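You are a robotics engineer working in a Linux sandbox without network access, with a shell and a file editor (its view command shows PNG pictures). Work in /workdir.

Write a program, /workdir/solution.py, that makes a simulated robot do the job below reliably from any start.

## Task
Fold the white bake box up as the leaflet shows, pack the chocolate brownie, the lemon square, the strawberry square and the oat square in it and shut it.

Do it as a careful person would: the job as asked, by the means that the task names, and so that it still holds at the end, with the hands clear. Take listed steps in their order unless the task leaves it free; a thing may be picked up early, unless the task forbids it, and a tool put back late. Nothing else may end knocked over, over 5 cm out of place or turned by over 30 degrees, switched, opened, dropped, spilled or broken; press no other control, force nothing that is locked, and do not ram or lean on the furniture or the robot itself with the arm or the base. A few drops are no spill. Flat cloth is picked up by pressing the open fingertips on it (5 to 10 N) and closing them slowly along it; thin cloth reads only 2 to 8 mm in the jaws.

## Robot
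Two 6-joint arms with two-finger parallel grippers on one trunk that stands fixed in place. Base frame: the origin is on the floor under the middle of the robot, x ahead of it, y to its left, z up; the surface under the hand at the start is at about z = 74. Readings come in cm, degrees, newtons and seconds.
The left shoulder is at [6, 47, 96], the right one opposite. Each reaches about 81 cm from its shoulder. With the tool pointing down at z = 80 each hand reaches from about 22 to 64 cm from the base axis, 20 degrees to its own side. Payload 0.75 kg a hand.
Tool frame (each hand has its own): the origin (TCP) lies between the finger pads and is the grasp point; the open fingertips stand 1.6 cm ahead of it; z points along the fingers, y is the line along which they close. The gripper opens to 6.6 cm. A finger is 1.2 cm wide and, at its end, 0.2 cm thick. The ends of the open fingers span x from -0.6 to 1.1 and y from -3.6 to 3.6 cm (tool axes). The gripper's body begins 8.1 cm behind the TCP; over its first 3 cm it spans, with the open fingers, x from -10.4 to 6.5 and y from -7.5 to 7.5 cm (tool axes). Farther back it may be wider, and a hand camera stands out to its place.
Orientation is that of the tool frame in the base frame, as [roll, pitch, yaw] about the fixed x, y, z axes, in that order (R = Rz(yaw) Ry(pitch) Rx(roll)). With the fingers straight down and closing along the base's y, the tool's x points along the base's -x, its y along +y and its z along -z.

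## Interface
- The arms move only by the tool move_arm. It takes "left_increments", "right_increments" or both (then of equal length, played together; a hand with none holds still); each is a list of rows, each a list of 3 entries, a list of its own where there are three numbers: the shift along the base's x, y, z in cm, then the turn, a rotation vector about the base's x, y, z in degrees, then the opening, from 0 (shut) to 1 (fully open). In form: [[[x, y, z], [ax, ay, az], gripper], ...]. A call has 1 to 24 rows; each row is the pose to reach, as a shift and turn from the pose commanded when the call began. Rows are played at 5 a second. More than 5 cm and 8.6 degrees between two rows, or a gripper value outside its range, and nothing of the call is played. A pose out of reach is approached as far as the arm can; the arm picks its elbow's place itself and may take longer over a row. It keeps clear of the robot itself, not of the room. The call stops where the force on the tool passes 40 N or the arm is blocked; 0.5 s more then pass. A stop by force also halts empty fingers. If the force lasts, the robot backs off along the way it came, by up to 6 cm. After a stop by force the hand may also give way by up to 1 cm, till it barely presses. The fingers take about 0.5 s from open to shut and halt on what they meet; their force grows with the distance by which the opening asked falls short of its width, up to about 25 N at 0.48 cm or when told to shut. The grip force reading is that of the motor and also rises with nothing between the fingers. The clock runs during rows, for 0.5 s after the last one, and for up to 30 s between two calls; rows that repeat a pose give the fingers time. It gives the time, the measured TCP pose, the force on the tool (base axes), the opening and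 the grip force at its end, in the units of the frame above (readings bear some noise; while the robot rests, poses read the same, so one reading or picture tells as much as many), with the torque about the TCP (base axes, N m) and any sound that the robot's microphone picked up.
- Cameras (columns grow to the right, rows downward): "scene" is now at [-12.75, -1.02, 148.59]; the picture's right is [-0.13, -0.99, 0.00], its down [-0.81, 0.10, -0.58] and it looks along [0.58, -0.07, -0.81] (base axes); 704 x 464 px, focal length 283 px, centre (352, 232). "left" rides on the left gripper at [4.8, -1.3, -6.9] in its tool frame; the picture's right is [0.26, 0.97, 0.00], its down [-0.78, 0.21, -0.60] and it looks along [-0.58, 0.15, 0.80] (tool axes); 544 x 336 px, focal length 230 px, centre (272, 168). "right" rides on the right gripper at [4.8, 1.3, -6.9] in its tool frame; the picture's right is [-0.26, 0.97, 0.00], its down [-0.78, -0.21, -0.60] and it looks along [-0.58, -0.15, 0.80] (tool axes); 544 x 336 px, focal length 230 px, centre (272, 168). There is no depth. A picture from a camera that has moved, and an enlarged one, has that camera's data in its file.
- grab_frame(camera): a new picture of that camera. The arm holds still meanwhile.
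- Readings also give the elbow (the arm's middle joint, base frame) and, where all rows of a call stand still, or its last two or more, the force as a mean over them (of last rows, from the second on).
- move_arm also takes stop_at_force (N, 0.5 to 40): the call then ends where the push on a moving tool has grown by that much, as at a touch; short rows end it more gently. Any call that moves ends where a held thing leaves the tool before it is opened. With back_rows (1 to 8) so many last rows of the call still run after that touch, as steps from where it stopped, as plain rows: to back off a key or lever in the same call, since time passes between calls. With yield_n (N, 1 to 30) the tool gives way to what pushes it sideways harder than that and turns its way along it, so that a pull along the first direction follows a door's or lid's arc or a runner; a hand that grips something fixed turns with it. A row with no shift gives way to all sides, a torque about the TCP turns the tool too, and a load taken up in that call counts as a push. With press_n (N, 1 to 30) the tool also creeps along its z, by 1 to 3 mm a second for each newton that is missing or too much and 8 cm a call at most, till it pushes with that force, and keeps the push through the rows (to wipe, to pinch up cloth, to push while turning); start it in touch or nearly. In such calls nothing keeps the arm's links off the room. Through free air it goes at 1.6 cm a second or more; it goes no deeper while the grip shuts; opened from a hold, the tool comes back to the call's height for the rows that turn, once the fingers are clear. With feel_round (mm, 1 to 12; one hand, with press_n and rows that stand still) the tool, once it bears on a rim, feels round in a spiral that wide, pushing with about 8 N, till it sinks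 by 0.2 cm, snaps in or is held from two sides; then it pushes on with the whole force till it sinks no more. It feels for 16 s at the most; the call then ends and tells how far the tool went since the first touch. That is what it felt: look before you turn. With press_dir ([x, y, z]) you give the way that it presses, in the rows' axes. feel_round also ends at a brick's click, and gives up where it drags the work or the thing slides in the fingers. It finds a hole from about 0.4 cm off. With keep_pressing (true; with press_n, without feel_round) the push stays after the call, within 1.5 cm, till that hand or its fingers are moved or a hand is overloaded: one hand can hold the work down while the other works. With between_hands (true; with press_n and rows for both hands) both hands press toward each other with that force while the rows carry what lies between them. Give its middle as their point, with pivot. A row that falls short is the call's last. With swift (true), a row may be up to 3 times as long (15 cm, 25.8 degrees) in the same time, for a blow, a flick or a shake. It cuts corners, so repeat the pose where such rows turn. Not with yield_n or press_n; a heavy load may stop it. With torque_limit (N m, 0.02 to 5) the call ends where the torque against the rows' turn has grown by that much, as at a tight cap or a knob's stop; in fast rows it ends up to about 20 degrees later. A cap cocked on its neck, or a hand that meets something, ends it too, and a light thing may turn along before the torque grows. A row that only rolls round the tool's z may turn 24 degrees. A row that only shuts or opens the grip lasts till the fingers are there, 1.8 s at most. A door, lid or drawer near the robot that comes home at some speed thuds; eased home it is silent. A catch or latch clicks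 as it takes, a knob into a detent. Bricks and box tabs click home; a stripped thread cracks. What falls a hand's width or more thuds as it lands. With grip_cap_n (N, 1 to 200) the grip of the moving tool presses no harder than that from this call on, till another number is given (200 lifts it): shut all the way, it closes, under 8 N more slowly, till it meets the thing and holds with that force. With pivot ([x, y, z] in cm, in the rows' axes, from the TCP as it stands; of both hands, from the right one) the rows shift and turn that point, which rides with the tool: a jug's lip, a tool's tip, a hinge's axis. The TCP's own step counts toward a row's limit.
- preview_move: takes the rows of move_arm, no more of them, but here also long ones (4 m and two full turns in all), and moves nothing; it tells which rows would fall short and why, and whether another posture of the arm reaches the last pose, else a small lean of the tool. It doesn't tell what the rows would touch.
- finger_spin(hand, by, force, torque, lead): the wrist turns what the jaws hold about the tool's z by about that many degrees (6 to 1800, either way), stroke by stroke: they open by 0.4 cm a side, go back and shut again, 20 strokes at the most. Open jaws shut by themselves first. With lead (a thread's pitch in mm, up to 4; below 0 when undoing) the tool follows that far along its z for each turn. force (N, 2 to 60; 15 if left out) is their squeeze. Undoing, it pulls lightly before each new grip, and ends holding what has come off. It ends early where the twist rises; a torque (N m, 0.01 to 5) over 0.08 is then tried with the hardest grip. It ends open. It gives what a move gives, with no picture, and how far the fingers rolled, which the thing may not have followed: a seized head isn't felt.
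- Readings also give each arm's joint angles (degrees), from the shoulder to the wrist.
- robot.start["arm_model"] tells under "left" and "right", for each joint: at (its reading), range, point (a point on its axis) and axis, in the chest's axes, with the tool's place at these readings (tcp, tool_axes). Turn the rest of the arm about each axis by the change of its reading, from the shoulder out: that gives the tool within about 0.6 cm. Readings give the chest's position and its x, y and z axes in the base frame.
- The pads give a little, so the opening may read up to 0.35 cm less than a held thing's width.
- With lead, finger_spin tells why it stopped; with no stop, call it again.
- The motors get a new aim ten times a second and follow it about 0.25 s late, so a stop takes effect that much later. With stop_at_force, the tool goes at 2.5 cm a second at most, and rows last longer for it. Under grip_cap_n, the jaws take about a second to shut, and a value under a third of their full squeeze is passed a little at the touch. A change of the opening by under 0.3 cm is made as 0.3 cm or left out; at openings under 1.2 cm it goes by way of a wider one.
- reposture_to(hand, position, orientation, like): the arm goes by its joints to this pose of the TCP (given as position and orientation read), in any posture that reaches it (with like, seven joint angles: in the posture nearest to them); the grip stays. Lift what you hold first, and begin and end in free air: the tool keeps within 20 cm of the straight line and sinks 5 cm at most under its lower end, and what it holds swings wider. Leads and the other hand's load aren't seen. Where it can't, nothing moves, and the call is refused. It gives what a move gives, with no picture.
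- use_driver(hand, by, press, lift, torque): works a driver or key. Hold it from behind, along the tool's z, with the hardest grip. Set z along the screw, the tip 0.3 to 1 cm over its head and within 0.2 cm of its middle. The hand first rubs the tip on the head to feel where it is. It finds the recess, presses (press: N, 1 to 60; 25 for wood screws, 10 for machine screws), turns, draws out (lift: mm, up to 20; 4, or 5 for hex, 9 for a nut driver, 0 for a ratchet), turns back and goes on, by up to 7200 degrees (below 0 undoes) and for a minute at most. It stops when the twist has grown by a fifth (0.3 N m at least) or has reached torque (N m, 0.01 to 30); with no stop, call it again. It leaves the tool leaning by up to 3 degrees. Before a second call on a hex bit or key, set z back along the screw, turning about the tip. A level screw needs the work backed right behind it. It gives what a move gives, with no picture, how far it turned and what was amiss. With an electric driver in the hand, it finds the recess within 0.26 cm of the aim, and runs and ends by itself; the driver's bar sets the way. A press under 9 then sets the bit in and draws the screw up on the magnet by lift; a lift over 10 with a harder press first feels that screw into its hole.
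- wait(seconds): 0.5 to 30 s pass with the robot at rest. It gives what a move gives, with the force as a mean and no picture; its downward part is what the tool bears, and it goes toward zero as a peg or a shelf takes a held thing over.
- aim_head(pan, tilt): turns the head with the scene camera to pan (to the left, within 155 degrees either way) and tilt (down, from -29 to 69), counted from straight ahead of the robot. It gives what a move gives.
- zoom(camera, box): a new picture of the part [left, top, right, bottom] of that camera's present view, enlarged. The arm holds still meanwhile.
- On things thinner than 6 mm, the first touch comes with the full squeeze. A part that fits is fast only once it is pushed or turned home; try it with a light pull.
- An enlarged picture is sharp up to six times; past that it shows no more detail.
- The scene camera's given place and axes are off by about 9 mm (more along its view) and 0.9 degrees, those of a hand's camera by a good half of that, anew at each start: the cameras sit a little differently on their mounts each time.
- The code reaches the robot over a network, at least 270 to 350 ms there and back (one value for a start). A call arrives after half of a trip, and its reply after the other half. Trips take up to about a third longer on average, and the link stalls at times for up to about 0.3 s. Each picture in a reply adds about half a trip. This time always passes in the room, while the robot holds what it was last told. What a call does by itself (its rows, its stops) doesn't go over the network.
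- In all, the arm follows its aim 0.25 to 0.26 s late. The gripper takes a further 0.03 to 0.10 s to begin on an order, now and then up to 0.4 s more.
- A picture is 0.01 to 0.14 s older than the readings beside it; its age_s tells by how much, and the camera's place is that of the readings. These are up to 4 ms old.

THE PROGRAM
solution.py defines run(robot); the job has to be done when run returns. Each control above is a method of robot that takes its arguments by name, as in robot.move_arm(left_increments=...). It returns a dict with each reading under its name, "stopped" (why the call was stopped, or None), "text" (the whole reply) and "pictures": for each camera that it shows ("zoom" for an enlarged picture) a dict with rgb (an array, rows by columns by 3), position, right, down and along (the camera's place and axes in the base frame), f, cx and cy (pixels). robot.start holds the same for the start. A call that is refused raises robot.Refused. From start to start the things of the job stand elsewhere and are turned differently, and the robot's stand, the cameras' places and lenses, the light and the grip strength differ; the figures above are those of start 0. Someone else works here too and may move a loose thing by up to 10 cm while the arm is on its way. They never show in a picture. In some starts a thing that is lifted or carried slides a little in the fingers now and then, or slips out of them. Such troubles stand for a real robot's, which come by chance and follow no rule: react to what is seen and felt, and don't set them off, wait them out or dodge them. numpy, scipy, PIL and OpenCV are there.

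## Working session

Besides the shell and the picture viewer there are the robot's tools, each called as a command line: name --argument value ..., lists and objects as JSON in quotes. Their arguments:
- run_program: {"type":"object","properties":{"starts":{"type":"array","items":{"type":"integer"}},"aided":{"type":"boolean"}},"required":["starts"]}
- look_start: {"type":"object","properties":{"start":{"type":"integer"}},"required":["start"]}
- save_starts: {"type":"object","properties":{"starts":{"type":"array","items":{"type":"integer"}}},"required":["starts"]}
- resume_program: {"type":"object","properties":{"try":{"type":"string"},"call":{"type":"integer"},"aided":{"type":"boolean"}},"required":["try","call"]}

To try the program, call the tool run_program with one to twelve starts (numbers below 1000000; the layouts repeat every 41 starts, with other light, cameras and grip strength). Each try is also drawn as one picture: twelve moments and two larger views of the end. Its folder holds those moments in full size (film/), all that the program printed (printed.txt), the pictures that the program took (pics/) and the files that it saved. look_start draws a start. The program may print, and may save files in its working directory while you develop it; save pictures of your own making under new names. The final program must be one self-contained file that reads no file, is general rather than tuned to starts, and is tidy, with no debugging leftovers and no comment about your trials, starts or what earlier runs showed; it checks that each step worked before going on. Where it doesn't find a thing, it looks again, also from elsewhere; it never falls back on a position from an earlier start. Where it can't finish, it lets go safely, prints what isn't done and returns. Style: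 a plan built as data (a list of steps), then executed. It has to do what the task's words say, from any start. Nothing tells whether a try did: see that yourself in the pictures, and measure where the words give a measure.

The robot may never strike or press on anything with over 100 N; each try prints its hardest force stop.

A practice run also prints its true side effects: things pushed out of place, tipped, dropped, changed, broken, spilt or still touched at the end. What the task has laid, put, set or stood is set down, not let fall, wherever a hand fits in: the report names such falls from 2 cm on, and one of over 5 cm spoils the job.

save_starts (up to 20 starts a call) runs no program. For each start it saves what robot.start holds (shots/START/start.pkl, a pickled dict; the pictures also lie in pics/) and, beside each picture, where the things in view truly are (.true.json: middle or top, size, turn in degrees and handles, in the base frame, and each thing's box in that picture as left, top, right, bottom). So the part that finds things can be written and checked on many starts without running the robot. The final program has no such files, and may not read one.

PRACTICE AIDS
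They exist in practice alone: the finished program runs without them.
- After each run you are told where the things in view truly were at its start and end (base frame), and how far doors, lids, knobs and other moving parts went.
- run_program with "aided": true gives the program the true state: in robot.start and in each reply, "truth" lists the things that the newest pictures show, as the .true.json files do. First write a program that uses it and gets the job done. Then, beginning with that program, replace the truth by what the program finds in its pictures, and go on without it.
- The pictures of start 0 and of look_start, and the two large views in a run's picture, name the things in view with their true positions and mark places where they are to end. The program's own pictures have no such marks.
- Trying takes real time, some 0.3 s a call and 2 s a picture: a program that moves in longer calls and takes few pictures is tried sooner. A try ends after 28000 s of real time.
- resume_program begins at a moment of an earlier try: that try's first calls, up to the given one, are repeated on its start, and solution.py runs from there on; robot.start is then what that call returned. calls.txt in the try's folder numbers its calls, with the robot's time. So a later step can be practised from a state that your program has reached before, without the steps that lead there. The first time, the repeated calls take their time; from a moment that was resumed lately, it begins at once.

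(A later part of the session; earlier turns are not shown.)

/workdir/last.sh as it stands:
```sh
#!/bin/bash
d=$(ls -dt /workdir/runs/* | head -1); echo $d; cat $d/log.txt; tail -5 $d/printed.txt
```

```bash
cd /workdir; ls; wc -l src/*.py; cat main.py
```

```text
__pycache__
calfit.pkl
dv.py
exp.py
kin.py
last.sh
ld.py
lib1.py
main.py
mk.sh
mock.py
mont.py
old
pics
roll.py
runs
shots
solution.py
src
start0
t1.py
t10.py
t11.py
t12.py
t13.py
t14.py
t15.py
t2.py
t3.py
t4.py
t5.py
t6.py
t7.py
t8.py
t9.py
util.py
vis.py
  167 src/a_base.py
  104 src/b_box.py
  245 src/c_sight.py
   64 src/c_taste.py
  200 src/d_rig.py
   96 src/dev.py
  182 src/e_work.py
  278 src/f_fold.py
  111 src/g_lid.py
  115 src/h_pack.py
 1562 total
def main(B):
    restore(B,'082_start4/raised'); cheat(B)
    p=B.arms['right'].wanted.but(push=np.zeros(3)); B.move('right',p.shifted(UP*1),p.shifted(UP*3+B.way(0,-3))); B.check(None)
    shut_lid(B); save(B,'shut')
```

resume_program --try "082_start4" --call 755 --aided true

```text
start 4: the program ran to its end; ended at 1713 s after 18 calls; force stops 0; side effects: bake box back is still touched; bake box lid is still touched; picture: runs/083_start4/film.png
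truly, at the start (base frame, cm): white bake box middle [34.0, 7.1, 74.1], turned -34.0 degrees; chocolate brownie middle [54.0, -15.1, 76.2], turned -172.0 degrees; white bake box inside top [34.1, 7.2, 74.3], turned -34.0 degrees; lemon square middle [55.6, -23.2, 76.2], turned -179.0 degrees; strawberry square middle [55.6, -31.4, 76.2], turned -173.0 degrees; oat square middle [57.1, -39.5, 76.2], turned -177.0 degrees; slate board middle [55.6, -27.3, 74.6], turned -175.0 degrees; white bake box front wall middle [27.7, -2.1, 74.1], turned to -0.0 degrees (shut 90.0, open 0.0); white bake box wall top middle [26.1, -4.4, 74.1], turned to -0.0 degrees (shut 90.0, open 0.0); white bake box left side middle [25.3, 13.1, 74.1], turned to 0.0 degrees (shut 90.0, open 0.0); white bake box right front ear middle [36.4, -8.2, 74.1], turned to -0.0 degrees (shut 90.0, open 0.0); white bake box inner wall middle [24.6, -6.7, 74.1], turned to 0.0 degrees (shut 90.0, open 0.0); white bake box right side middle [42.8, 1.1, 74.1], turned to 0.0 degrees (shut 90.0, open 0.0); white bake box back wall middle [40.3, 16.2, 74.1], turned to -0.0 degrees (shut 90.0, open 0.0); white bake box left back ear middle [31.6, 22.2, 74.1], turned to 0.0 degrees (shut 90.0, open 0.0); white bake box right back ear middle [49.0, 10.2, 74.1], turned to 0.0 degrees (shut 90.0, open 0.0)
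truly, at the end (base frame, cm): white bake box middle [38.6, 5.0, 74.1], turned 25.0 degrees; chocolate brownie middle [37.2, 0.6, 75.3], turned 121.0 degrees; white bake box inside top [38.5, 5.2, 74.3], turned 25.0 degrees; lemon square middle [34.5, 5.2, 75.3], turned -56.0 degrees; strawberry square middle [40.9, 8.1, 75.3], turned -72.0 degrees; oat square middle [42.9, 3.1, 75.3], turned 20.0 degrees; white bake box back wall middle [34.8, 13.1, 76.6], turned to 83.7 degrees (shut 90.0, open 0.0); white bake box lid middle [37.7, 6.9, 83.0], turned to 66.7 degrees (shut 90.0, open 0.0); white bake box left front ear middle [37.3, -4.8, 76.6], turned to 89.6 degrees (shut 90.0, open 0.0); white bake box left back ear middle [30.1, 10.3, 76.6], turned to 89.1 degrees (shut 90.0, open 0.0); white bake box right back ear middle [39.9, 14.9, 76.6], turned to 89.1 degrees (shut 90.0, open 0.0); white bake box left lid wing middle [31.4, 2.6, 81.6], turned to 96.1 degrees (shut 90.0, open 0.0); white bake box wall top middle [42.1, -2.6, 79.1], turned to 85.8 degrees (shut 90.0, open 0.0); white bake box left side middle [31.1, 1.5, 76.6], turned to 89.1 degrees (shut 90.0, open 0.0); white bake box right lid wing middle [45.0, 9.0, 81.6], turned to 95.4 degrees (shut 90.0, open 0.0); white bake box front wall middle [42.2, -2.9, 76.6], turned to 89.4 degrees (shut 90.0, open 0.0)
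truly, parts that move: white bake box front wall turns from 90 (shut) to 0 (open) degrees: -0 at the start, -0 to 90.5 on the way, 89.4 at the end; white bake box wall top turns from 90 (shut) to 0 (open) degrees: -0 at the start, -0 to 86.2 on the way, 85.8 at the end; white bake box left side turns from 90 (shut) to 0 (open) degrees: 0 at the start, 0 to 89.1 on the way, 89.1 at the end; white bake box right front ear turns from 90 (shut) to 0 (open) degrees: -0 at the start, -0 to -0 on the way, -0 at the end; white bake box inner wall turns from 90 (shut) to 0 (open) degrees: 0 at the start, 0 to 93.3 on the way, 93.3 at the end; white bake box right side turns from 90 (shut) to 0 (open) degrees: 0 at the start, 0 to 89.1 on the way, 89.1 at the end; white bake box back wall turns from 90 (shut) to 0 (open) degrees: -0 at the start, -0 to 90.5 on the way, 83.7 at the end; white bake box left back ear turns from 90 (shut) to 0 (open) degrees: 0 at the start, 0 to 137.7 on the way, 89.1 at the end
```

```bash
cd /workdir; ./last.sh | cut -c1-150 | sed 's/ w0.00 g2[0-9]//' | head -60; ls runs/083_start4; cat src/g_lid.py
```

```text
/workdir/runs/083_start4
759 stop tip 0.1,-9.3,3.9 e 0.1,-0.1,0.1 w6.56 g0 F-2,-4,1 box 0.5,0.2,0.0 fw=89 lfe=90
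763 push tip -0.3,11.6,2.1 e -0.3,0.2,-0.3 F2,0,-0 box 0.4,0.3,1.0 bw=45 lid=49
764 push tip -0.4,10.1,3.2 e -0.4,0.1,-0.2 F-3,3,2 box 0.3,0.3,1.0 fw=90 bw=72
765 open tip -0.2,10.0,3.4 e -0.2,0.0,0.0 w6.60 g1 F2,-0,-4 box 0.3,0.4,0.0 z74.3 t1 bw=71 lbe=89 rbe=88 lid=57
766 open tip -0.3,9.4,3.6 e -0.3,0.0,0.1 w6.60 g0 F-2,4,-3 box 0.2,0.3,0.0 bw=82 rbe=89
767 open tip -0.3,8.9,3.7 e -0.3,0.0,0.1 w6.60 g1 F-1,3,-4 box 0.2,0.3,0.0 bw=90 lbe=90 rbe=90
768 bow tip -0.3,8.9,3.6 e -0.3,0.0,-0.0 w6.60 g1 F-2,4,-2 box 0.2,0.2,0.0 lid=60
769 bow tip -0.3,8.9,3.6 e -0.2,0.0,-0.0 w6.60 g1 F-2,4,1 box 0.2,0.2,0.0 lid=70
  !! 773 right hand out of reach, approached as far as the arm can: row 2 (row 2: joint 6 at its end (1 is at the shoulder); short by 0.4 cm and 6.0 d
Traceback (most recent call last): | File "solution.py", line 1529, in run | File "solution.py", line 1575, in main | File "solution.py", line 1334, i
773 crash  box 5.0,-0.1,26.0 fw=89 bw=84 lbe=89 rbe=89 lid=67 rlw=95
calls.txt
film
film.png
jr.pkl
keep
log.txt
pics
pk06.png
printed.txt
solution.py


# --------------------------------------------------------------------------
# The lid
# --------------------------------------------------------------------------

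def from_behind(bench, lean):
    return leaning(bench.way(0, 1), lean) @ pointing_down(bench.way(0, 1))


def on_flap(bench, lid, depth):
    """The shut fingers at the foot of the flap, that much deeper than touching it."""
    flap = bench.sight.fold("lid flap")
    beyond = (0.7 * cosine(flap) + CARD / 2) / sine(flap) + 0.15 - depth
    tip = bench.on("lid", PANELS["lid flap"].crease + [0, beyond, 0.7], {"back wall": 0, "lid": lid})[0]
    return Pose(tip, from_behind(bench, 51), 0.0)


def on_back(bench, name, radius, wall, lid, lean=51):
    """The shut fingers on the outside of the back wall or the lid."""
    spot = (0, PANELS[name].crease[1] + radius)
    pose = touching(bench, name, spot, {"back wall": wall, "lid": lid}, from_behind(bench, lean), 0)
    return pose.shifted(UP * max(0.0, TABLE + 0.7 - pose.tip[2]))


def hold_front(bench):
    options = [Pose(bench.at(0, -7.85, 5.6), leaning(bench.way(0, -1), 40) @ pointing_down(bench.way(s, 0)))
               for s in (-1, 1)]
    hold_down(bench, "right", max(options, key=lambda pose: slack("right", pose)), 15)


def walk(bench, tag, path, every=1, **options):
    for k in range(0, len(path), every):
        bench.move("left", *path[k:k + every], step=1.5, hold=0, **options)
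        state(bench, tag, "left")


def raise_lid(bench):
    start = on_flap(bench, 0, -3.2)
    bench.travel("left", start.shifted(UP * 5))
    bench.move("left", start, hold=2)
    bench.home_in("left", 0.3)
    walk(bench, 'scoop', [on_flap(bench, a, 0.65) for a in range(0, 101, 10)], 2)
    walk(bench, 'back', [on_flap(bench, a, 0.65) for a in range(90, 39, -10)] + [on_flap(bench, 36, -2.5)], 4)
    save(bench, 'half')
    under = [on_back(bench, "lid", 13, 0, a, 70) for a in range(24, 81, 14)]
    down = [on_back(bench, "lid", r, 0, a, lean) for r, a, lean in ((8, 80, 60), (4, 78, 52), (1.6, 76, 51))]
    walk(bench, 'under', [under[0].shifted(bench.way(0, 5))] + under, 3)
    walk(bench, 'down', down)
    lift = [on_back(bench, "lid", 1.6, b, 74 - 0.25 * b) for b in range(0, 61, 12)]
    walk(bench, 'lift', lift, 2)
    walk(bench, 'lower', [on_back(bench, "lid", 1.6, b, 0.5 * b + 28) for b in (48, 36, 24, 12)], 2)
    save(bench, 'standing')
    push = [on_back(bench, "back wall", 3.8, b, 50) for b in (18, 30, 42, 54, 66, 78, 90)]
    walk(bench, 'push', [push[0].shifted(bench.way(0, 2.5))] + push, 2)
    peek(bench, 'pushed', bench.at(0, 4, 7), 18, None)
    save(bench, 'pushed')
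    walk(bench, 'ease', push[-2:0:-1] + [push[1].shifted(bench.way(0, 8) + UP * 2)], 3)
    peek(bench, 'rest', bench.at(0, 8, 8), 20, None)


def at_front(bench, y, z, lean=38):
    """The right hand's open fingers side by side, their foremost corners at a place over or before the box."""
    options = [leaning(bench.way(0, -1), lean) @ pointing_down(bench.way(s, 0)) for s in (-1, 1)]
    poses = [Pose(bench.at(0, y - 0.6 * cosine(lean), z - 0.6 * sine(lean)), R) for R in options]
    return max(poses, key=lambda pose: slack("right", pose))


def astride(bench, wall, lean, gap=FULL_GAP):
    """The left hand with its lower fingertip on the back wall."""
    tip = bench.on("back wall", [0, PANELS["back wall"].crease[1] + 3.5, -CARD / 2], {"back wall": wall})[0]
    return Pose(tip, from_behind(bench, lean), gap, 1, push=0.11 * max(0, wall - 40) * bench.way(0, -1))


def bowing(bench, lid):
    """The same, bowed so far that the upper fingertip holds the lid at an angle."""
    slope = 90 - lid
    return astride(bench, 89, slope + np.degrees(np.arcsin(1.75 * cosine(slope) / FULL_GAP)))


def shut_lid(bench):
    stop = at_front(bench, -8.8, 4.2)
    bench.travel("right", stop.shifted(bench.way(0, -1.5) + UP * 4), 8)
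    bench.move("right", stop.shifted(bench.way(0, -1.5)), stop, hold=2)
    bench.home_in("right"); state(bench, 'stop', 'right')
    first = on_back(bench, "back wall", 3.5, 32, 50)
    bench.travel("left", first.shifted(bench.way(0, 9) + UP * 3), 5)
    bench.move("left", first.shifted(bench.way(0, 2)), hold=2)
    bench.home_in("left", 0.3)
    walk(bench, 'push', [first, on_back(bench, "back wall", 3.5, 48, 50, 56), astride(bench, 62, 60, 0.0), astride(bench, 70, 64, 0.0)], 2)
    walk(bench, 'open', [astride(bench, 70, 66), astride(bench, 80, 62), astride(bench, 89, 56)], jaw=1)
    walk(bench, 'bow', [bowing(bench, 62), bowing(bench, 72)], spin=4)
    peek(bench, 'bowed', bench.at(0, 0, 6), 16, None)
    bench.move("right", at_front(bench, -11.5, 4.5), at_front(bench, -11.5, 7.7), hold=2); state(bench, 'off', 'right')
    save(bench, 'bowed')
    for y, z in ((-9.5, 7.5), (-8.2, 6.7), (-6.7, 6.4)):
        bench.move("right", at_front(bench, y, z).but(push=2 * bench.way(0, 1)), step=0.8); state(bench, 'tuck', 'right')
    peek(bench, 'tucked', bench.at(0, -4, 6), 12, None)
    walk(bench, 'bow', [bowing(bench, 79)], spin=3)
    bench.rig.move({"left": [bowing(bench, 85)], "right": [at_front(bench, -7.8, 6.4)]}, spin=2); state(bench, 'in', 'left')
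    bench.move("right", at_front(bench, -10, 6.6), at_front(bench, -9, 10), at_front(bench, -6.3, 9.5)); state(bench, 'over', 'right')
    peek(bench, 'in', bench.at(0, -4, 6), 12, None)
    save(bench, 'in')
    for f in (0, 8, 16):
        bench.move("right", at_front(bench, -6.5, 6.0).but(push=-f * UP), step=1, hold=2); state(bench, 'press', 'right')
    bench.move("left", bench.arms["left"].wanted.but(push=np.zeros(3)).shifted(bench.way(0, 2) + UP * 3)); state(bench, 'left off', 'left')
    bench.travel("left", REST["left"])
    let_go(bench, "right"); state(bench, 'free')
    for _ in range(2):
        bench.rig.robot.wait(seconds=30); bench.check(None); state(bench, 'later')
    peek(bench, 'shut', bench.at(0, 0, 4), 14, None)
```

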